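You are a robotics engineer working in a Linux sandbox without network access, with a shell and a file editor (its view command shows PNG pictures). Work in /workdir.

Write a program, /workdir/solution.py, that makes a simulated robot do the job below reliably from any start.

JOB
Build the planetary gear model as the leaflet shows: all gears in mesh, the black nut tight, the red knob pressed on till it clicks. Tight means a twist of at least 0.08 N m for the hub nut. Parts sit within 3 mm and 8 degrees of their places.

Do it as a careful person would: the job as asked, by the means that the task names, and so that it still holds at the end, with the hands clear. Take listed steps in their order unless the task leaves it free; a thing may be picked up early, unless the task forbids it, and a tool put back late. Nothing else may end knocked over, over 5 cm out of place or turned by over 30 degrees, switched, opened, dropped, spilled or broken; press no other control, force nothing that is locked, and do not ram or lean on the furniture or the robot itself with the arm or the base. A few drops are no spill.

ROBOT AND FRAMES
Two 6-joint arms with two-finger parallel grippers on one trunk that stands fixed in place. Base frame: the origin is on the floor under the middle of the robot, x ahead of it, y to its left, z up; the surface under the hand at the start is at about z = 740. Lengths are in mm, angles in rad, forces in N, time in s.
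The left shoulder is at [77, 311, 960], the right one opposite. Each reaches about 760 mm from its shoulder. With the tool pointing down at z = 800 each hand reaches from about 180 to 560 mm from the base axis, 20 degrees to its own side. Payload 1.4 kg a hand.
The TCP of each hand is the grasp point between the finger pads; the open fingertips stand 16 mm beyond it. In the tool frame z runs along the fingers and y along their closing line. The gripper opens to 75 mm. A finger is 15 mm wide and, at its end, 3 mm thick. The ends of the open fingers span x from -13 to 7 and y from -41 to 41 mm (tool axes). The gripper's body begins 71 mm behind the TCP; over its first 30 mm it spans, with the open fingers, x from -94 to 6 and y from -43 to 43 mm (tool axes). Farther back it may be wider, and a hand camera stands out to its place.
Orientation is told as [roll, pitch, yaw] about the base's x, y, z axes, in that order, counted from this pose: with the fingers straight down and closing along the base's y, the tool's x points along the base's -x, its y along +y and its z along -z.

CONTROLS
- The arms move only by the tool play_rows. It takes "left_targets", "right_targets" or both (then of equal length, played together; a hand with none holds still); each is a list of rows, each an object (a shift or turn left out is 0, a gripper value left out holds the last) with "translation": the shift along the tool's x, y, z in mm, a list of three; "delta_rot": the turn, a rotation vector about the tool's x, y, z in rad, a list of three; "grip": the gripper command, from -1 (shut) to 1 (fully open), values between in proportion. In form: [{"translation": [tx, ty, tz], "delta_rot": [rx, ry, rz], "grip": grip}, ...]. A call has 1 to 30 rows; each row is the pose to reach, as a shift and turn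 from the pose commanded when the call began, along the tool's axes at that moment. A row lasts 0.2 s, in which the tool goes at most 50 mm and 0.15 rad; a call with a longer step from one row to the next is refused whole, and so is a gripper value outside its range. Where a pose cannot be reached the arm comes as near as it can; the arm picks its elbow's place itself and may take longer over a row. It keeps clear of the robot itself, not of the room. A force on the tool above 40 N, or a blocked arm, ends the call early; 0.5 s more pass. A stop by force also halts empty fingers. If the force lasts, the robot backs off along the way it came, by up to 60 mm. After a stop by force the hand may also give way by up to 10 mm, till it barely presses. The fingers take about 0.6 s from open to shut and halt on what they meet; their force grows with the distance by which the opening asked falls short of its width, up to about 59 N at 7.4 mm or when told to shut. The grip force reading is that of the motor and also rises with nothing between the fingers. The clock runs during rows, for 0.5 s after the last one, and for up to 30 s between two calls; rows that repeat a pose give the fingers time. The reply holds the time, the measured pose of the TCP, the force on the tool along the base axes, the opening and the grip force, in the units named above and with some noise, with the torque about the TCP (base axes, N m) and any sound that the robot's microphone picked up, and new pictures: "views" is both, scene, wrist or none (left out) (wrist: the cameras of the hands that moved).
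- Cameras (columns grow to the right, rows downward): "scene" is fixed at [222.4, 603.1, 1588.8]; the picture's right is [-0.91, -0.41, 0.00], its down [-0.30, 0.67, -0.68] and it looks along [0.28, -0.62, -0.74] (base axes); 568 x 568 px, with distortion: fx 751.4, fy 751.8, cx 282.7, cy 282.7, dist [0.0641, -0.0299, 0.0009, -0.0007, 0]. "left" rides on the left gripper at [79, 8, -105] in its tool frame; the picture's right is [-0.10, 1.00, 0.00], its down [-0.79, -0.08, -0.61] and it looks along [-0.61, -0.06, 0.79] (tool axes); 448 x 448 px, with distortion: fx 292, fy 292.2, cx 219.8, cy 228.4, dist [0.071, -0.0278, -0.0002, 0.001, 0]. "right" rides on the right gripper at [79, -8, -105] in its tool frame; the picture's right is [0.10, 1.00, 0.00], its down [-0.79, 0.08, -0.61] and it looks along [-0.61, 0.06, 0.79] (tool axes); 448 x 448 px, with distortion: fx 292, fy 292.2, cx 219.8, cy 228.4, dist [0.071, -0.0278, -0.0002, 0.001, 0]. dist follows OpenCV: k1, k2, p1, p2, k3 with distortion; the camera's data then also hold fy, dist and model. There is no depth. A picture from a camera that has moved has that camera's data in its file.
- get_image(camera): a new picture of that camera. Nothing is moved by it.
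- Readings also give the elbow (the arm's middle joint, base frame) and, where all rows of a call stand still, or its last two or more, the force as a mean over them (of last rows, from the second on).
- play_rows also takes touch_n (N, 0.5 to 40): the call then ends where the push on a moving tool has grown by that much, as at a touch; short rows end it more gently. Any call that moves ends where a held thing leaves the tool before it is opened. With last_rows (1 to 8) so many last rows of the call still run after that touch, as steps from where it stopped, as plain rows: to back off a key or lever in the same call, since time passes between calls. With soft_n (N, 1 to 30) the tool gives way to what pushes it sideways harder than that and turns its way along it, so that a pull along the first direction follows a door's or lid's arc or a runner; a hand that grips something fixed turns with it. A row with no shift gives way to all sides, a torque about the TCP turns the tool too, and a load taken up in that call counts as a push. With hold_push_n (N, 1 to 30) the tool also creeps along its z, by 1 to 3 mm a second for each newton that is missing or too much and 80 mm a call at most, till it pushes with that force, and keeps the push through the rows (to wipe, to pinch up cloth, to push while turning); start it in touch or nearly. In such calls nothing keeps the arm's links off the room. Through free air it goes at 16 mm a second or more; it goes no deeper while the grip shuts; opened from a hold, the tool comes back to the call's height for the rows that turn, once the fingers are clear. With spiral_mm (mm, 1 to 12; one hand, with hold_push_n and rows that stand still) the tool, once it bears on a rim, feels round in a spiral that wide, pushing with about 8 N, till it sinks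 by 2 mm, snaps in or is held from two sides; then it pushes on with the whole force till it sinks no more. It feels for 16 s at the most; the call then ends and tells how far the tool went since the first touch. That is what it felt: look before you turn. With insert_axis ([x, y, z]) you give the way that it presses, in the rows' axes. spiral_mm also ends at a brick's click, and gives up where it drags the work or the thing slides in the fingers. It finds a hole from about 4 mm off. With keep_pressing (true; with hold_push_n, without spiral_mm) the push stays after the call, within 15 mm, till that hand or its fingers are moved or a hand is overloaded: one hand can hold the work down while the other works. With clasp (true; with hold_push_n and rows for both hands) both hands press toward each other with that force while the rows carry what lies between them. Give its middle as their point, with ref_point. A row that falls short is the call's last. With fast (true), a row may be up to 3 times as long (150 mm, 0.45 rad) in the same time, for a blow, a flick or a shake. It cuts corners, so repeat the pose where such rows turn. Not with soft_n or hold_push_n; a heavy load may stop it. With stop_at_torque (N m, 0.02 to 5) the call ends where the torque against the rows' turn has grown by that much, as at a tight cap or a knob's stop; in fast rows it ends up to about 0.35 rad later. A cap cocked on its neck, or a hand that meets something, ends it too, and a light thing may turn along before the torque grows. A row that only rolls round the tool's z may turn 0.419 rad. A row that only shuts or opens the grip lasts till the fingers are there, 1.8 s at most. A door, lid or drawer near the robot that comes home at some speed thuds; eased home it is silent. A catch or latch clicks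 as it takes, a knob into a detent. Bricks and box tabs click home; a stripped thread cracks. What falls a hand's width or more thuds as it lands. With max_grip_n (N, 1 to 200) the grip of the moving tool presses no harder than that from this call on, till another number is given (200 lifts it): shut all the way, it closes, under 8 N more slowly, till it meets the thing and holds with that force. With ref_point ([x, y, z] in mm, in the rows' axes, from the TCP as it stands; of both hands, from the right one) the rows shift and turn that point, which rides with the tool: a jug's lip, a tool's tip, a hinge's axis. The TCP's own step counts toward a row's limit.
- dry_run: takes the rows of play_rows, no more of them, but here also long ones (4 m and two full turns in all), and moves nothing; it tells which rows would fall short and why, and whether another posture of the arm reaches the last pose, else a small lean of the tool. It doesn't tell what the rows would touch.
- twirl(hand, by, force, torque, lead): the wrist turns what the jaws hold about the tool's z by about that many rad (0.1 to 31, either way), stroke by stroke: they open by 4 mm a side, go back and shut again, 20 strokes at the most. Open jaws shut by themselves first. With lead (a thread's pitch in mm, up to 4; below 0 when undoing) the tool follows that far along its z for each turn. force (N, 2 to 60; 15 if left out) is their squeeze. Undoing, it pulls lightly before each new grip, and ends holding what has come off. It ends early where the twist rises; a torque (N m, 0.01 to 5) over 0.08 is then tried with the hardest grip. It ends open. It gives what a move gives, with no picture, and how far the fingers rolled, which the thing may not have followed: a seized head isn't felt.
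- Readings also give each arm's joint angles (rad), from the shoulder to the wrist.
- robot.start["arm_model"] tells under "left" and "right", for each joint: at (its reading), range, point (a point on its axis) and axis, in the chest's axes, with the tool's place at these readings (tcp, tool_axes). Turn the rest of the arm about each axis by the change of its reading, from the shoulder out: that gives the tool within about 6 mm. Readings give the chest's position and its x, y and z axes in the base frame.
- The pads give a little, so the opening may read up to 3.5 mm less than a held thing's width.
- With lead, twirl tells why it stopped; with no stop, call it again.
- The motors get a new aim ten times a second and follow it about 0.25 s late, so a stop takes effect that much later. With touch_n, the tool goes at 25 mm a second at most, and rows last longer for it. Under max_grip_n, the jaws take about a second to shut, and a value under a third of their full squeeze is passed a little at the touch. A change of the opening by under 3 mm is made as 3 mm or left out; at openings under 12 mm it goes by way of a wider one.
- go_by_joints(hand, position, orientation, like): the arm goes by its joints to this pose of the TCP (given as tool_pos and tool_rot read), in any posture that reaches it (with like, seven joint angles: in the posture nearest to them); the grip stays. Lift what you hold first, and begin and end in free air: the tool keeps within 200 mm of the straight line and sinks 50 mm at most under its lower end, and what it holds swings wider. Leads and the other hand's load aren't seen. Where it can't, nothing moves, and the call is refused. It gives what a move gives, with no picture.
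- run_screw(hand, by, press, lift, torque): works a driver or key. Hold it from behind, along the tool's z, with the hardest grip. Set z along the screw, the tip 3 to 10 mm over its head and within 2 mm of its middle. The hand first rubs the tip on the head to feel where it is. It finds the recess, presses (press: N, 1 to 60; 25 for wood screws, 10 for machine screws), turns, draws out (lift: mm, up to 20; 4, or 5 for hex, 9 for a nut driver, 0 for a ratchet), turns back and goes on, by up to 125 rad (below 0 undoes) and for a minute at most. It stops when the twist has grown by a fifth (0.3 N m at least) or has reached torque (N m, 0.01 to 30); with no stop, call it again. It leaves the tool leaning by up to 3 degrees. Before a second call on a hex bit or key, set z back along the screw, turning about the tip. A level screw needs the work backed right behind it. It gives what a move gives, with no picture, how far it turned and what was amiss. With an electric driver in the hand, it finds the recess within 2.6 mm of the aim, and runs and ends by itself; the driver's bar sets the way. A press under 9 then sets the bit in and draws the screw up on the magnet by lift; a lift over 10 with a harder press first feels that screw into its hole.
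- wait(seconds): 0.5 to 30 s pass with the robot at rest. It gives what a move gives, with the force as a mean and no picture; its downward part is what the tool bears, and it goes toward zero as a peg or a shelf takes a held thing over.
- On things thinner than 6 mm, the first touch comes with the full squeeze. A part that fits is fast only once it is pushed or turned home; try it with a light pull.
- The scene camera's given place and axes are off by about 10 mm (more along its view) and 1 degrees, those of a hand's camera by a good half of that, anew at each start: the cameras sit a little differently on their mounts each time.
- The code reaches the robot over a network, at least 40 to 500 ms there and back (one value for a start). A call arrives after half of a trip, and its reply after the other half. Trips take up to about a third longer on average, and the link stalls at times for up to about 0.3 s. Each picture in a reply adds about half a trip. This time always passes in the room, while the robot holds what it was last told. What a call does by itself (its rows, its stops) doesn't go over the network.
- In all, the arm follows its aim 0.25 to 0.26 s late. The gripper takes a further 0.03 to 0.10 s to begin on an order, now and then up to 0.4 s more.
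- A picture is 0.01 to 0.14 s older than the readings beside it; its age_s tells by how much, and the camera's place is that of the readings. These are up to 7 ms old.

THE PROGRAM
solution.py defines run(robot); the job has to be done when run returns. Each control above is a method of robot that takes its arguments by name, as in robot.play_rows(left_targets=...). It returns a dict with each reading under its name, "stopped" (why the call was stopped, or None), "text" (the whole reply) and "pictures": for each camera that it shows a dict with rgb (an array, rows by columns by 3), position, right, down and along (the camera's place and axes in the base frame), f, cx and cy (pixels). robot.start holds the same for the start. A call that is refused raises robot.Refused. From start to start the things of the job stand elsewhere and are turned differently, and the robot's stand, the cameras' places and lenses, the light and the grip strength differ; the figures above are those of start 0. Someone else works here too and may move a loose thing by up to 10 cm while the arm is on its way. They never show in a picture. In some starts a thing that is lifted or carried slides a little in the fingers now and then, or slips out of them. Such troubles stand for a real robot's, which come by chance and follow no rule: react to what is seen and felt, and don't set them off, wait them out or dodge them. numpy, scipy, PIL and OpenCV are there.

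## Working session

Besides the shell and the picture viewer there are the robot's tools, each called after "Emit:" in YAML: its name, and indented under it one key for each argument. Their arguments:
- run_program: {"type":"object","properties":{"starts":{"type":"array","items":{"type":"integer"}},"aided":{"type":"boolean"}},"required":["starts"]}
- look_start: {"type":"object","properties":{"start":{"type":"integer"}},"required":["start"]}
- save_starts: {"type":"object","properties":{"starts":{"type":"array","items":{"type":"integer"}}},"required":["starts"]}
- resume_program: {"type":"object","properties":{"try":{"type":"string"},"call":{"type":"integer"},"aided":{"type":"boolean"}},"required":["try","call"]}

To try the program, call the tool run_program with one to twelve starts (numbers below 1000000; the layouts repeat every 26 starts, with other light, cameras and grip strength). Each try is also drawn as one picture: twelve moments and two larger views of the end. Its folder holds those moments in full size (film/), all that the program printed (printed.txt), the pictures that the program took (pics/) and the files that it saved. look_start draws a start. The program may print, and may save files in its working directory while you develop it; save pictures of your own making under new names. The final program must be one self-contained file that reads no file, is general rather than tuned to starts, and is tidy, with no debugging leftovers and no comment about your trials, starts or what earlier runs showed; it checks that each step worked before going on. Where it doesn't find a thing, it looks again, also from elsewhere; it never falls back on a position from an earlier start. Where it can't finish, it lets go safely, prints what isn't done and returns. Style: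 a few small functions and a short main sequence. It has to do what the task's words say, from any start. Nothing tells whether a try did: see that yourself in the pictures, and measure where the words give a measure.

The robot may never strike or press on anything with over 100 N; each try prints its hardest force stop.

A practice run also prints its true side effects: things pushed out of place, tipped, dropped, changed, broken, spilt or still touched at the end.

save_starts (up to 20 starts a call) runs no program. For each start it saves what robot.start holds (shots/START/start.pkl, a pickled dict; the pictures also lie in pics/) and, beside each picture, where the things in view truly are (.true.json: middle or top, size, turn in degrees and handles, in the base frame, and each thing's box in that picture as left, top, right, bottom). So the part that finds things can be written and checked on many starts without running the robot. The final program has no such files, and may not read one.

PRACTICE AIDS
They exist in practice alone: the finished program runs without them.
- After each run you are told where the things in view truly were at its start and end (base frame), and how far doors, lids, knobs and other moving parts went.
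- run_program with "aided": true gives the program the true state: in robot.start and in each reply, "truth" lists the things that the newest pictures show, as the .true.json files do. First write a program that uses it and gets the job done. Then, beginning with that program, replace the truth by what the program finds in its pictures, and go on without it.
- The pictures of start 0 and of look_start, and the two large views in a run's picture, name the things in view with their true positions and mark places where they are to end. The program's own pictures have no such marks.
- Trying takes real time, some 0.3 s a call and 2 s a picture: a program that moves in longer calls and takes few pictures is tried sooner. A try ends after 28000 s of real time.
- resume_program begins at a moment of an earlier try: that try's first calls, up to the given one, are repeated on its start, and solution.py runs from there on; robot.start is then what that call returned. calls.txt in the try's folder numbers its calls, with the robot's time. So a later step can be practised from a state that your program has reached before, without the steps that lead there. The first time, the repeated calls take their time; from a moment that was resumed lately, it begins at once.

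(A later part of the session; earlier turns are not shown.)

```bash
cd /workdir; cat src/a_geo.py src/b_shape.py src/c_parts.py
```

```text
"""Builds the planetary gear model: every part is found, gripped, lined up and checked by the hand cameras."""
from collections import namedtuple
from contextlib import suppress
from copy import copy
from functools import cached_property, lru_cache, partial
from itertools import product

import cv2
import numpy as np
from scipy import ndimage
from scipy.optimize import least_squares
from scipy.spatial.transform import Rotation


# ---------------------------------------------------------------- frames (4 x 4 matrices; mm and rad)

def turn(vector):
    return cv2.Rodrigues(np.array(vector, float))[0]


def turn_of(frame):
    return Rotation.from_matrix(frame[:3, :3]).as_rotvec()


def pose(position=(0, 0, 0), rotation=np.eye(3)):
    frame = np.eye(4)
    frame[:3, :3], frame[:3, 3] = rotation, position
    return frame


def flat(x=0.0, y=0.0, z=0.0, yaw=0.0):
    return pose([x, y, z], turn([0, 0, yaw]))


def tipped(pitch):
    return pose(rotation=turn([0, pitch, 0]))


def inv(frame):
    return pose(-frame[:3, :3].T @ frame[:3, 3], frame[:3, :3].T)


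def carry(frame, points):
    return np.asarray(points, float) @ frame[:3, :3].T + frame[:3, 3]


def nudged(frame, step):
    """The frame shifted by step[:3] and turned about its own origin by step[3:], both in outer axes."""
    return pose(frame[:3, 3] + step[:3], turn(step[3:]) @ frame[:3, :3])


def gap(start, end):
    """The step that nudges start onto end."""
    return np.r_[end[:3, 3] - start[:3, 3], turn_of(end[:3, :3] @ start[:3, :3].T)]


def raised(frame, height):
    return flat(z=height) @ frame


def yaw_of(frame):
    return np.arctan2(frame[1, 0], frame[0, 0])


def tilt_of(frame):
    return np.arccos(np.clip(frame[2, 2], -1, 1))


def wrap(angle, period=2 * np.pi):
    return (angle + period / 2) % period - period / 2


def length(vector):
    return np.linalg.norm(vector, axis=-1)


def unit(vector):
    return vector / np.maximum(length(vector), 1e-9)[..., None]


def circle(count, period=2 * np.pi):
    return np.arange(count) * period / count


# ---------------------------------------------------------------- shapes

WOOD, GREY, WHITE, BLACK, ORANGE, YELLOW, BLUE, GREEN, RED, STEEL = range(10)


class Mesh:
    """Quads and their edges, from stacks of closed loops. A solid is (loops, paint of each band)."""

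    def __init__(self, *solids):
        quads, paints, ends, sides, count = [], [], [], [], 0
        for loops, paint in solids:
            bands, size = len(loops) - 1, loops.shape[1]
            ahead = np.roll(loops, -1, 1)
            index = count + np.arange(bands * size).reshape(bands, size)
            quads.append(np.stack([loops[:-1], ahead[:-1], ahead[1:], loops[1:]], 2).reshape(-1, 4, 3))
            paints.append(np.repeat(np.broadcast_to(paint, bands), size))
            for far, beside in (ahead[:-1], np.roll(index, 1, 0)), (loops[1:], np.roll(index, 1, 1)):
                ends.append(np.stack([loops[:-1], far], 2).reshape(-1, 2, 3))
                sides.append(np.stack([index, beside], 2).reshape(-1, 2))
            count += bands * size
        self.solids = solids
        self.quads, self.paints = np.concatenate(quads), np.concatenate(paints)
        self.ends, self.sides = np.concatenate(ends), np.concatenate(sides)
        self.normals = unit(np.cross(self.quads[:, 2] - self.quads[:, 0], self.quads[:, 3] - self.quads[:, 1]))
        one, other = self.sides.T
        self.sharp = ((self.normals[one] * self.normals[other]).sum(1) < 0.8) | (self.paints[one] != self.paints[other])


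def joined(placed):
    return Mesh(*[(carry(frame, loops), paint) for mesh, frame in placed for loops, paint in mesh.solids])


def lathe(profile, paint, at=(0, 0), count=36):
    """A turned solid from (radius, z) pairs: out along the bottom, up, and in along the top.
    A negative radius stands for a hexagon of that half width."""
    angles = circle(count)
    loops = []
    for radius, z in profile:
        radii = radius if radius >= 0 else -radius / np.cos(wrap(angles - np.pi / 6, np.pi / 3))
        loops.append(np.c_[at[0] + radii * np.cos(angles), at[1] + radii * np.sin(angles), np.full(count, z)])
    return np.array(loops), paint


def stack(sections, paint, yaw=0.0):
    """A solid from (convex outline, z) sections, bottom first."""
    loops = [np.c_[outline, np.full(len(outline), z)] for outline, z in sections]
    lids = [np.tile(loop.mean(0), (len(loop), 1)) for loop in (loops[0], loops[-1])]
    return carry(flat(yaw=yaw), [lids[0], *loops, lids[1]]), paint


def slab(outline, bottom, top, paint, yaw=0.0):
    return stack([(outline, bottom), (outline, top)], paint, yaw)


def mirrored(*half):
    """A whole outline from its half at y > 0, given in order of rising x."""
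    return np.r_[np.array(half) * [1, -1], np.array(half)[::-1]]


def rounded(half_x, half_y, radius):
    angles = np.linspace(0, np.pi / 2, 6)
    corner = np.c_[half_x - radius + radius * np.cos(angles), half_y - radius + radius * np.sin(angles)]
    return np.r_[corner, corner[::-1] * [-1, 1], -corner, corner[::-1] * [1, -1]]


def teeth(count, outline, height, taper, paint):
    thin = outline * [1, 0.2]
    sections = [(thin, 0), (outline, taper), (outline, height - taper), (thin, height)]
    return [stack(sections, paint, yaw) for yaw in circle(count)]


# ---------------------------------------------------------------- the hand and the parts

TABLE, PLATE = 740.0, 15.0
PINS = [36 * np.array([np.cos(angle), np.sin(angle)]) for angle in circle(3) + np.pi / 2]
POSTS = [(-52, 0), (0, 0), (52, 0)]
TOOTH = mirrored((14.1, 2.5), (17.5, 2.2), (20.4, 0.6))
# A finger's sections in the tool's frame: z, back, front, and its inner and outer face beyond half the opening.
FINGER = [(-71, -80, 7, 2.6, 30), (-46, -55, 7, 1.8, 21.5), (-28.8, -37.6, 7, 1.25, 13.8), (-12.8, -26.6, 7, 0.75, 7.45),
          (-0.8, -19.5, 6.9, 0.4, 5.4), (7.2, -11.5, 6.9, 0.15, 4), (13.2, -4.9, 6.9, 0, 2.9), (15.7, -2, 3.5, 0, 2.4)]
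PAD = np.array([-1.0, 0, 9.5])  # the middle of the round fingertip
BODY = Mesh(slab(mirrored((-94, 80), (9, 80)), -100, -46, BLACK))


def fingers(opening):
    return Mesh(*[stack([(mirrored((back, (outer - inner) / 2), (front, (outer - inner) / 2))
                          + [0, side * (opening + inner + outer) / 2], z) for z, back, front, inner, outer in FINGER], BLACK)
                  for side in (-1, 1)])


@lru_cache(64)
def hand_points(opening):
    """Points on the fingers and, with room to spare, round the gripper's body and the camera, in the tool's frame."""
    points = [(x, y, -63) for x in np.linspace(-102, 10, 11) for y in np.linspace(-50, 50, 10)]
    points += [(x, y, z) for x, z in ((62, -84), (84, -88), (103, -101)) for y in np.linspace(-30, 30, 5)]
    for z in *range(-68, 0, 6), *range(0, 17, 2):
        back, front, inner, outer = [np.interp(z, *np.array(FINGER).T[[0, column]]) for column in range(1, 5)]
        points += [(x, side * (opening / 2 + y), z) for x in np.linspace(back, front, 7)
                   for y in (inner, (inner + outer) / 2, outer) for side in (-1, 1)]
    return np.array(points)


class Kind:
    """A sort of part: its mesh; its colours, the main one last; the turns (degrees) after which its outline repeats
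    (0 if round) and after which it is the same; how many turns between those only its edges tell apart; and how it may lie."""

    def __init__(self, name, solids, colours, period, same, twins=1, rests=(np.eye(4),)):
        self.name, self.mesh, self.colours, self.rests = name, Mesh(*solids), colours, rests
        self.period, self.same, self.twins = np.radians(period), np.radians(same), twins
        self.points = np.unique(self.mesh.quads.reshape(-1, 3).round(), axis=0)
        self.middle = (self.points.min(0) + self.points.max(0)) / 2 * [period == 360, 0, 1]
        self.radius = length((self.points - self.middle)[:, :2]).max()


BASE = Kind("base", [slab(rounded(74.2, 74.2, 7.5), 1.5, PLATE, GREY),
                     lathe([(0, PLATE), (3.8, PLATE), (3.8, 62.8), (2.9, 64), (0, 64)], STEEL, count=18),
                     *[lathe([(0, PLATE), (6, PLATE), (6, 15.4), (3.8, 15.4), (3.8, 39.8), (2.2, 41.5), (0, 41.5)], STEEL, at, 18)
                       for at in PINS]], [WHITE, BLACK, GREY], 90, 360, 4)
RACK = Kind("rack", [slab(rounded(75, 18, 4), 1.5, 5, GREY),
                     *[lathe([(0, 5), (6.4, 5), (6.4, 12), (2.7, 12), (2.7, 18), (0, 18)], GREY, at, 18) for at in POSTS]],
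            [WHITE, BLACK, GREY], 180, 180)
BEARING = Kind("bearing", [lathe([(4.24, 0), (10.73, 0), (10.73, 7), (9, 7), (6.13, 7), (4.24, 7), (4.24, 0)],
                                 [STEEL, STEEL, STEEL, BLACK, STEEL, STEEL])], [GREY, BLACK], 0, 1)
PLANET = Kind("planet", [lathe([(10.8, 0), (14.6, 0), (14.6, 14), (8, 14), (8, 15.5), (4.4, 15.5), (4.4, 8), (10.8, 8), (10.8, 0)], ORANGE),
                         *teeth(12, TOOTH, 14, 2.6, ORANGE)], [ORANGE], 0, 30, 3)
SUN = Kind("sun", [lathe([(4.2, 0), (14.6, 0), (14.6, 15), (10, 15), (10, 27), (-7, 27), (-7, 35), (-6.1, 37), (-4.2, 37), (4.2, 0)], YELLOW),
                   *teeth(12, TOOTH, 15.2, 2.9, YELLOW)], [YELLOW], 0, 60, 6)
RING = Kind("ring", [lathe([(56.9, 0), (64.5, 0), (64.5, 15), (56.9, 15), (56.9, 0)], BLUE, count=72),
                     *teeth(36, mirrored((51.3, 1), (57.2, 3.7)), 15, 2, BLUE)], [BLUE], 0, 10, 3)
KEEPER = Kind("keeper", [lathe([(10.55, 0), (17, 0), (17, 9), (10.55, 9), (10.55, 0)], WHITE),
                         *[lathe([(4.15, 0), (9.5, 0), (9.5, 9), (4.15, 9), (4.15, 0)], WHITE, at, 24) for at in PINS],
                         *[slab(mirrored((near, 6.5), (far, 6.5)), 0, 9, WHITE, yaw)
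                           for yaw in circle(3) + np.pi / 2 for near, far in ((12, 31), (41, 63))]], [WHITE], 120, 120)
CRANK = Kind("crank", [lathe([(-7.3, 0), (13, 0), (13, 10), (-7.3, 10), (-7.3, 0)], GREEN),
                       slab(mirrored((9, 6.8), (57.2, 6.8), (60, 3.9)), 0, 10, GREEN),
                       lathe([(0, 10), (3, 10), (3, 19), (2, 20), (0, 20)], GREEN, (52, 0), 18)], [GREEN], 360, 360)
NUT = Kind("nut", [lathe([(4.35, 0), (8, 0), (8, 3.9), (14.25, 3.9), (14.25, 15), (4.35, 15), (4.35, 0)], BLACK)], [BLACK], 0, 1)
KNOB = Kind("knob", [lathe([(0, 11), (3.8, 11), (3.8, 0), (7.9, 0), (8, 12), (9.4, 15.5), (9.4, 22.5), (7.5, 26), (0, 26)], RED)],
            [RED], 0, 1, rests=(flat(-13, 0, 8) @ tipped(1.5), np.eye(4)))


class Part:
    """A thing on the table. Once it is put on, its seat is its frame in the base's; it is home once that is checked."""

    def __init__(self, kind, frame, lost=False):
        self.kind, self.frame, self.seat, self.lost, self.home = kind, frame, None, lost, False

    @property
    def centre(self):
        return carry(self.frame, self.kind.middle)

    @property
    def points(self):
        return carry(self.frame, self.kind.points)

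    @property
    def sunk(self):
        """How far the arms' errors make it seem to lie under the table's top."""
        return max(TABLE - self.points[:, 2].min(), 0)

    @property
    def placed(self):
        return self.kind.mesh, self.frame


def on_table(frame):
    """The frame of a part set level on the table; only the knob may lie on its side."""
    if tilt_of(frame) < 1:
        return flat(*frame[:2, 3], TABLE, yaw_of(frame))
    return flat(*carry(frame, KNOB.middle)[:2], TABLE, np.arctan2(*frame[1::-1, 2])) @ KNOB.rests[0]


def spun(kind, frame, yaw):
    """The frame of a part turned about the vertical through its middle."""
    middle = pose(carry(frame, kind.middle))
    return middle @ flat(yaw=yaw) @ inv(middle) @ frame


def turned_like(kind, frame, old):
    """Of the frames in which the part is just the same, the one that is turned most like the old one."""
    if tilt_of(frame) > 1:
        return frame
    yaw = yaw_of(inv(frame) @ old)
    return frame @ flat(yaw=yaw - wrap(yaw, kind.same))


class Relief:
    """The height of the parts over the table on a grid of 1 mm, widened by a margin."""

    CORNER, SHAPE = np.array([50, -700]), (900, 1400)

    def __init__(self, parts, margin):
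        quads = np.concatenate([np.zeros((0, 4, 3))] + [carry(part.frame, part.kind.mesh.quads[part.kind.mesh.normals @ part.frame[2, :3] > 0.05])
                                                        for part in parts if not part.lost])
        heights = np.full(self.SHAPE, TABLE, np.float32)
        for quad in quads[quads[:, :, 2].max(1).argsort()]:
            cv2.fillConvexPoly(heights, (quad[:, :2] - self.CORNER)[:, ::-1].round().astype(np.int32), quad[:, 2].max())
        self.heights = cv2.dilate(heights, cv2.getStructuringElement(cv2.MORPH_ELLIPSE if margin < 9 else cv2.MORPH_RECT, (2 * margin + 1,) * 2))

    def headroom(self, points):
        cells = np.clip((points[:, :2] - self.CORNER).round().astype(int), 0, np.subtract(self.SHAPE, 1))
        return (points[:, 2] - self.heights[tuple(cells.T)]).min()
```

```bash
cd /workdir; cat src/d_see.py src/e_kin.py
```

```text
# ---------------------------------------------------------------- pictures

# Colours as log(red / green), log(blue / green) and log brightness, each less that of the table's wood.
SAMPLES = [(WOOD, 0, 0, 0), (WOOD, 0.01, 0, -0.55), (GREY, -0.22, 0.39, -0.3), (WHITE, -0.2, 0.34, 0.4),
           (BLACK, -0.2, 0.37, -1.3), (BLACK, 0, 0.05, -1.45), (ORANGE, 0.5, -0.33, -0.5), (ORANGE, 0.55, -0.33, -1.2),
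           (YELLOW, 0, -0.75, -0.4), (YELLOW, 0, -0.75, -1.1), (BLUE, -0.72, 0.98, -0.5), (BLUE, -0.45, 0.85, -1.2),
           (GREEN, -0.95, -0.22, -0.7), (GREEN, -0.6, -0.25, -1.3), (RED, 0.8, 0.28, -0.6), (RED, 0.68, 0.1, -1.2)]
# MAY_LOOK[paint, colour]: how well a colour seen in a picture suits a paint in light, shade or mirror.
MAY_LOOK = np.eye(10, 9)
MAY_LOOK[[GREY, GREY, WHITE, BLACK, STEEL, STEEL, STEEL], [WHITE, BLACK, GREY, GREY, GREY, WHITE, BLACK]] = 0.8
MAY_LOOK[[ORANGE, YELLOW, BLUE, GREEN, RED, STEEL], [BLACK, BLACK, BLACK, BLACK, BLACK, WOOD]] = 0.4
WIDE = (6, 4, 2, 1, 0.7)  # pixels within which an edge is looked for, round by round
FOUND = 0.36  # the share of its edges that a part has to show


def tones_of(rgb):
    logs = np.log(cv2.GaussianBlur(rgb.astype(np.float32), (0, 0), 0.7) + 8)
    return np.stack([logs[..., 0] - logs[..., 1], logs[..., 2] - logs[..., 1], logs.mean(2)], 2)


def wood_in(rgb, wood=(0.2, -0.38, 4.8), spreads=(0.3, 0.15, 0.08)):
    """The tone of the table's wood in a picture, looked for within narrowing spreads of a guess."""
    tones = tones_of(rgb)[::3, ::3].reshape(-1, 3)
    for spread in spreads:
        alike = (length(tones[:, :2] - wood[:2]) < spread) & (tones[:, 2] > 4.2)
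        if alike.sum() > 200:
            wood = np.median(tones[alike], 0)
    return wood


def colours_of(rgb, wood):
    samples, weight = np.array(SAMPLES), np.float32([1, 1, 0.45])
    points = (samples[:, 1:] + wood_in(rgb, wood, (0.12, 0.08))).astype(np.float32) * weight
    return samples[:, 0].astype(np.uint8)[((tones_of(rgb) * weight) @ points.T - (points ** 2).sum(1) / 2).argmax(2)]


class View:
    """A picture, its lens, where the camera stood, and the known things that hide parts of it."""

    def __init__(self, picture, wood):
        self.rgb = picture["rgb"]
        self.light = (self.rgb.astype(np.float32) / 255) ** 2.2
        self.colours = colours_of(self.rgb, wood)
        self.focal = np.array([picture["f"], picture["fy"]])
        self.centre = np.array([picture["cx"], picture["cy"]])
        self.dist = picture["dist"]
        axes = Rotation.from_matrix(np.c_[picture["right"], picture["down"], picture["along"]])
        self.pose = pose(picture["position"], axes.as_matrix())
        self.blockers = []

    def pixels(self, local):
        x, y = np.moveaxis(local[..., :2] / np.maximum(local[..., 2:], 1.0), -1, 0)
        k1, k2, p1, p2, _ = self.dist
        r2 = np.minimum(x * x + y * y, 1.5)
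        gain = 1 + k1 * r2 + k2 * r2 * r2 + np.clip(2 * p1 * y + 2 * p2 * x, -0.01, 0.01)
        return np.stack([x * gain + p2 * r2, y * gain + p1 * r2], -1) * self.focal + self.centre

    def project(self, points):
        return self.pixels(carry(inv(self.pose), points))

    @cached_property
    def open_colours(self):
        return np.where(self.shadow(self.blockers), 9, self.colours).astype(np.uint8)

    def shadow(self, placed):
        """The pixels that these meshes cover."""
        mask = np.zeros(self.colours.shape, np.uint8)
        for mesh, frame in placed:
            for quad in np.clip(self.project(carry(frame, mesh.quads)) * 4, -9000, 9000).round().astype(np.int32):
                cv2.fillConvexPoly(mask, quad, 1, shift=2)
        return mask


def first_hits(rays, placed):
    """Depth, normal and paint of the nearest face on each ray, all in the camera's frame."""
    depth, normal, paint = np.full(len(rays), 1e5), np.zeros((len(rays), 3)), np.full(len(rays), -1)
    for mesh, frame in placed:
        quads, normals = carry(frame, mesh.quads), mesh.normals @ frame[:3, :3].T
        level = (normals * quads[:, 0]).sum(1)
        front = np.flatnonzero(level < -1e-6)
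        spots = quads[front, :, :2] / np.maximum(quads[front, :, 2:], 1.0)
        (left, top), (right, bottom) = spots.min(1).T, spots.max(1).T
        ray, face = np.nonzero((rays[:, :1] > left) & (rays[:, :1] < right) & (rays[:, 1:2] > top) & (rays[:, 1:2] < bottom))
        walls = np.cross(quads[front], np.roll(quads[front], -1, 1))
        inside = (np.einsum("nkj,nj->nk", walls[face], rays[ray]) <= 1e-9).all(1)
        ray, face = ray[inside], front[face[inside]]
        reach = level[face] / (rays[ray] * normals[face]).sum(1)
        np.minimum.at(depth, ray, reach)
        first = reach <= depth[ray]
        normal[ray[first]], paint[ray[first]] = normals[face[first]], mesh.paints[face[first]]
    return depth, normal, paint


class Edges:
    """Points on those edges of a mesh that a view should show, and the edges that it does show beside them."""

    def __init__(self, view, mesh, frame, others=(), spacing=2.0):
        self.view, local = view, inv(view.pose) @ frame
        facing = ((mesh.quads[:, 0] - inv(local)[:3, 3]) * mesh.normals).sum(1) < 0
        one, other = facing[mesh.sides.T]
        ends = carry(local, mesh.ends)
        index = np.flatnonzero(((one != other) | (mesh.sharp & one)) & (ends[:, :, 2] > 30).all(1))
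        marks = np.r_[0, np.cumsum(length(np.diff(view.pixels(ends[index]), axis=1)[:, 0]))]
        steps = np.arange(0.5, marks[-1], max(spacing, marks[-1] / 2500))
        which = np.searchsorted(marks, steps) - 1
        share, index = ((steps - marks[which]) / np.diff(marks)[which])[:, None], index[which]
        points = ends[index, 0] * (1 - share) + ends[index, 1] * share
        at, across = view.pixels(points), unit(np.cross(ends[index, 0], ends[index, 1]) * [1, 1, 0])
        placed = [(m, inv(view.pose) @ f) for m, f in [(mesh, frame), *others, *view.blockers]]
        rays = np.concatenate([points / points[:, 2:] + side * across * 0.1 / view.focal[0] for side in (-1, 1)])
        depth, normal, paint = [np.array(np.split(found, 2)) for found in first_hits(rays, placed)]
        differ = (np.abs(depth[0] - depth[1]) > 1.5) | (paint[0] != paint[1]) | ((normal[0] * normal[1]).sum(1) < 0.8)
        keep = differ & (depth.min(0) > points[:, 2] - 4) & ((at > 3) & (at < len(view.rgb) - 4)).all(1)
        self.at, self.across, self.paints = at[keep], across[keep, :2], paint[:, keep]
        self.points = carry(view.pose, points[keep])
        self.index, self.share = index[keep], share[keep]  # dev

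    def slopes(self, frame):
        """Pixels across each edge for each component of a nudge of the frame."""
        here = self.view.project(self.points)
        gain = np.stack([((self.view.project(self.points + 0.01 * axis) - here) * self.across).sum(1) * 100 for axis in np.eye(3)], 1)
        return np.c_[gain, np.cross(self.points - frame[:3, 3], gain)]

    def seen(self, reach):
        """Offsets of the picture's edges across each point, and how well each suits in contrast and colours."""
        steps = np.arange(-reach - 2, reach + 2.1, 0.5)
        lines = (self.at[:, None] + steps[:, None] * self.across[:, None]).astype(np.float32)
        along = (self.across[:, None, ::-1] * [0.8, -0.8]).astype(np.float32)
        light = sum(cv2.remap(self.view.light, lines + side * along, None, cv2.INTER_CUBIC, borderMode=cv2.BORDER_REPLICATE)
                    for side in (-1, 0, 1)) / 3
        slope = length(ndimage.gaussian_filter1d(light, 1.3, axis=1, order=1))
        before, here, after = slope[:, 3:-5], slope[:, 4:-4], slope[:, 5:-3]
        peak = (here > before) & (here >= after)
        contrast = here / (np.abs(light[:, 4:-4]).mean(2) + 0.01) ** 0.55
        colours = cv2.remap(self.view.colours, lines, None, cv2.INTER_NEAREST, borderMode=cv2.BORDER_REPLICATE)
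        strength = peak * contrast ** 2 / (contrast ** 2 + 0.035 ** 2)
        for (paint, opposite), side in zip((self.paints, self.paints[::-1]), (colours[:, :-8], colours[:, 8:])):
            suits = np.where(paint[:, None] < 0, 1 - (side == opposite[:, None]), MAY_LOOK[paint[:, None], side])
            strength = strength * (0.25 + 0.75 * suits)
        return steps[4:-4] + peak * 0.25 * (before - after) / np.minimum(before - 2 * here + after, -1e-9), strength


def fit(views, mesh, frame, doubt, others=(), widths=(4, 2, 1, 0.7)):
    """The frame in which the mesh's edges best lie on those of the views, and how much of them was found.
    The doubt is that of the first guess, as a nudge."""
    guess, prior = frame, np.diag(1 / np.array(doubt, float) ** 2)
    for width in widths:
        edges = [found for found in (Edges(view, mesh, frame, others) for view in views) if len(found.at)]
        if not edges:
            return frame, 0.0
        slopes = np.concatenate([found.slopes(frame) for found in edges])
        offsets, strength = map(np.concatenate, zip(*(found.seen(np.ceil(3 * width)) for found in edges)))
        step, back = np.zeros(6), prior @ gap(frame, guess)
        for _ in range(8):
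            pull = strength * np.exp(-0.5 * ((offsets - (slopes @ step)[:, None]) / width) ** 2)
            support = pull.sum(1) / (pull.sum(1) + 0.3)
            weighted = slopes.T * support / (2 * width) ** 2
            step = np.linalg.solve(weighted @ slopes + prior, weighted @ ((pull * offsets).sum(1) / (pull.sum(1) + 1e-9)) + back)
        frame = nudged(frame, step)
    return frame, support.sum() / max(len(support), 40)


def colour_share(view, kind, frame, others):
    """How much of what should show in the part's own colour does so."""
    pixels = np.argwhere(view.shadow([(kind.mesh, frame)]))
    pixels = pixels[::len(pixels) // 600 + 1]
    rays = np.c_[(pixels[:, ::-1] - view.centre) / view.focal, np.ones(len(pixels))]
    rays[:, :2] -= (view.pixels(rays) - pixels[:, ::-1]) / view.focal
    own, whole = (first_hits(rays, [(mesh, inv(view.pose) @ at) for mesh, at in placed]) for placed in ([(kind.mesh, frame)], [*others, *view.blockers]))
    shown = pixels[(own[0] < whole[0]) & (own[2] == kind.colours[-1])]
    return (view.colours[tuple(shown.T)] == kind.colours[-1]).sum() / max(len(shown), 10)


def shows(view, kind, frame, support, others):
    """Whether enough of a part's edges and colour show; steel mirrors so much that a bearing needs more."""
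    return support > 0.22 and support + colour_share(view, kind, frame, others) / 3 > (0.5 if kind is BEARING else 0.42)


def top_view(view, corner, shape, height, step):
    """The colours that the view shows in a level plane, on a grid; 9 where it shows none."""
    spots = np.stack([*(np.indices(shape) * step + np.reshape(corner, (2, 1, 1))), np.full(shape, height)], 2)
    return cv2.remap(view.open_colours, view.project(spots).astype(np.float32), None, cv2.INTER_NEAREST, borderValue=9)


def stencil(quads, step):
    """Weights that add up to 1 over a flat shape, and to -1 over a band round it."""
    half, band = int((np.abs(quads).max() + 9) / step), np.ones((int(12 / step) | 1,) * 2)
    inside = np.zeros((2 * half + 1,) * 2, np.float32)
    for quad in ((quads[..., ::-1] / step + half) * 4).round().astype(np.int32):
        cv2.fillConvexPoly(inside, quad, 1, shift=2)
    around = cv2.dilate(inside, band) - inside
    return inside / inside.sum() - around / around.sum()


def search(view, kind, rest, centre, half, step, colours=None, count=1):
    """The best places for a part that lies like rest, within half of the centre, as (score up to 1, frame)."""
    corner, shape = np.subtract(centre[:2], half), tuple(int(2 * size / step) + 1 for size in np.broadcast_to(half, 2))
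    worth = np.float32([-1] + [-0.3] * 8 + [0])
    worth[colours or kind.colours] = 1
    middle = carry(rest, kind.middle)
    level = np.median(carry(rest, kind.points)[:, 2]) if kind is not BASE else PLATE + TABLE
    plane = worth[top_view(view, corner, shape, level, step)]
    slant = np.clip((centre[:2] - view.pose[:2, 3]) / (view.pose[2, 3] - level), -2, 2)
    period = kind.period if tilt_of(rest) < 1 else np.pi
    best, turns = np.zeros(shape, np.float32), np.zeros(shape)
    for yaw in circle(max(1, round(period / 0.13)), period) if (plane > 0).any() else []:
        quads = carry(spun(kind, rest, yaw), kind.mesh.quads) - [*middle[:2], level]
        scores = cv2.filter2D(plane, -1, stencil(quads[..., :2] + quads[..., 2:] * slant, step), borderType=cv2.BORDER_CONSTANT) / 2
        turns[scores > best], best = yaw, np.maximum(scores, best)
    found = []
    for _ in range(count):
        cell = np.unravel_index(best.argmax(), shape)
        found.append((best[cell], flat(*(corner + step * np.array(cell) - middle[:2])) @ spun(kind, rest, turns[cell])))
        cv2.circle(best, (int(cell[1]), int(cell[0])), int(max(18, kind.radius) / step), 0, -1)
    return found


def fit_part(views, kind, frame, doubt, others=(), widths=WIDE):
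    """Fits a part from the guess and from each of its twins; gives the best frame and support."""
    yaws = circle(kind.twins, kind.same) if tilt_of(frame) < 1 else (0, np.pi)
    tries = [fit(views, kind.mesh, spun(kind, frame, yaw), doubt, others, widths[:-1]) for yaw in yaws]
    return fit(views, kind.mesh, max(tries, key=lambda found: found[1])[0], doubt, others, widths[-2:])


# ---------------------------------------------------------------- the arms' geometry

DOWN = np.diag([-1.0, 1, -1, 1])
UPPER_ARM, FOREARM, WRIST, HAND = 264.0, np.array([245.0, 60.0]), 74.0, np.array([44.0, 0, 166.3])
# Joints are counted so that both arms share them: swing, shoulder, elbow, pitch, lean, roll.
LOW_LIMITS, HIGH_LIMITS = np.array([-2.5, -1.45, -1.05, -3.0, -1.45, -2.0]), np.array([2.5, 2.0, 1.2, -0.1, 1.45, 2.0])


def tool_of(foot, joints):
    """The tool's frame, for an arm whose swing axis passes through foot at the shoulder's height."""
    swing, shoulder, elbow, pitch, lean, roll = joints
    return (flat(*foot, swing) @ flat(20) @ tipped(shoulder) @ flat(z=UPPER_ARM) @ tipped(elbow) @ flat(FOREARM[0], 0, FOREARM[1])
            @ tipped(pitch) @ flat(z=-WRIST) @ pose(rotation=turn([lean, 0, 0])) @ flat(yaw=roll) @ DOWN @ flat(*HAND))


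def joints_of(foot, tools):
    """The joints for one or many tool frames, and how far (rad) they are inside their limits."""
    x, y, z = np.moveaxis(tools[..., :3, 3] - tools[..., :3, :3] @ HAND - foot, -1, 0)
    swing, axes = np.arctan2(y, x), (tools @ DOWN)[..., :3, :3]
    cos, sin = np.cos(swing)[..., None], np.sin(swing)[..., None]
    out, side = cos * axes[..., 0, :] + sin * axes[..., 1, :], cos * axes[..., 1, :] - sin * axes[..., 0, :]
    slope = np.arctan2(out[..., 2], axes[..., 2, 2])
    ahead, up = np.hypot(x, y) - 20 + WRIST * np.sin(slope), z + WRIST * np.cos(slope)
    fore = length(FOREARM)
    bend = np.arccos(np.clip((ahead ** 2 + up ** 2 - UPPER_ARM ** 2 - fore ** 2) / (2 * UPPER_ARM * fore), -1, 1))
    shoulder = np.arctan2(ahead, up) - np.arctan2(fore * np.sin(bend), UPPER_ARM + fore * np.cos(bend))
    elbow = bend - np.arctan2(*FOREARM)
    lean, roll = -np.arcsin(np.clip(side[..., 2], -1, 1)), np.arctan2(side[..., 0], side[..., 1])
    joints = np.stack([swing, shoulder, elbow, slope - shoulder - elbow, lean, roll], -1)
    return joints, np.minimum(joints - LOW_LIMITS, HIGH_LIMITS - joints).min(-1)


def off_trunk(tools):
    """How far (mm) the gripper's back, fingers and camera stay from the space that the robot keeps round its trunk."""
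    x, _, z, _ = np.moveaxis(tools @ np.array([[-70, 0, -92, 1], [-18, 0, -24, 1], [90, 0, -105, 1]]).T, -2, 0)
    return (np.hypot(np.maximum(x - 186, 0), np.maximum(z - 860, 0)) - [50, 30, 10]).min(-1)


def sag(joints):
    """What the links' own weight adds to the joints' readings."""
    upper, fore, hand = np.cumsum(joints[1:4])
    return np.array([0, 10 * np.sin(upper) - 7 * np.cos(fore), 7 * np.cos(fore), -7 * np.sin(hand), 0, 0]) / 1000


def levers(joints, point=(0, 0, 0)):
    """How fast a point of the tool rises with each joint."""
    heights = [carry(tool_of(np.zeros(3), joints + step), point)[2] for step in np.r_[np.zeros((1, 6)), np.eye(6) / 1000]]
    return (np.array(heights[1:]) - heights[0]) * 1000
```

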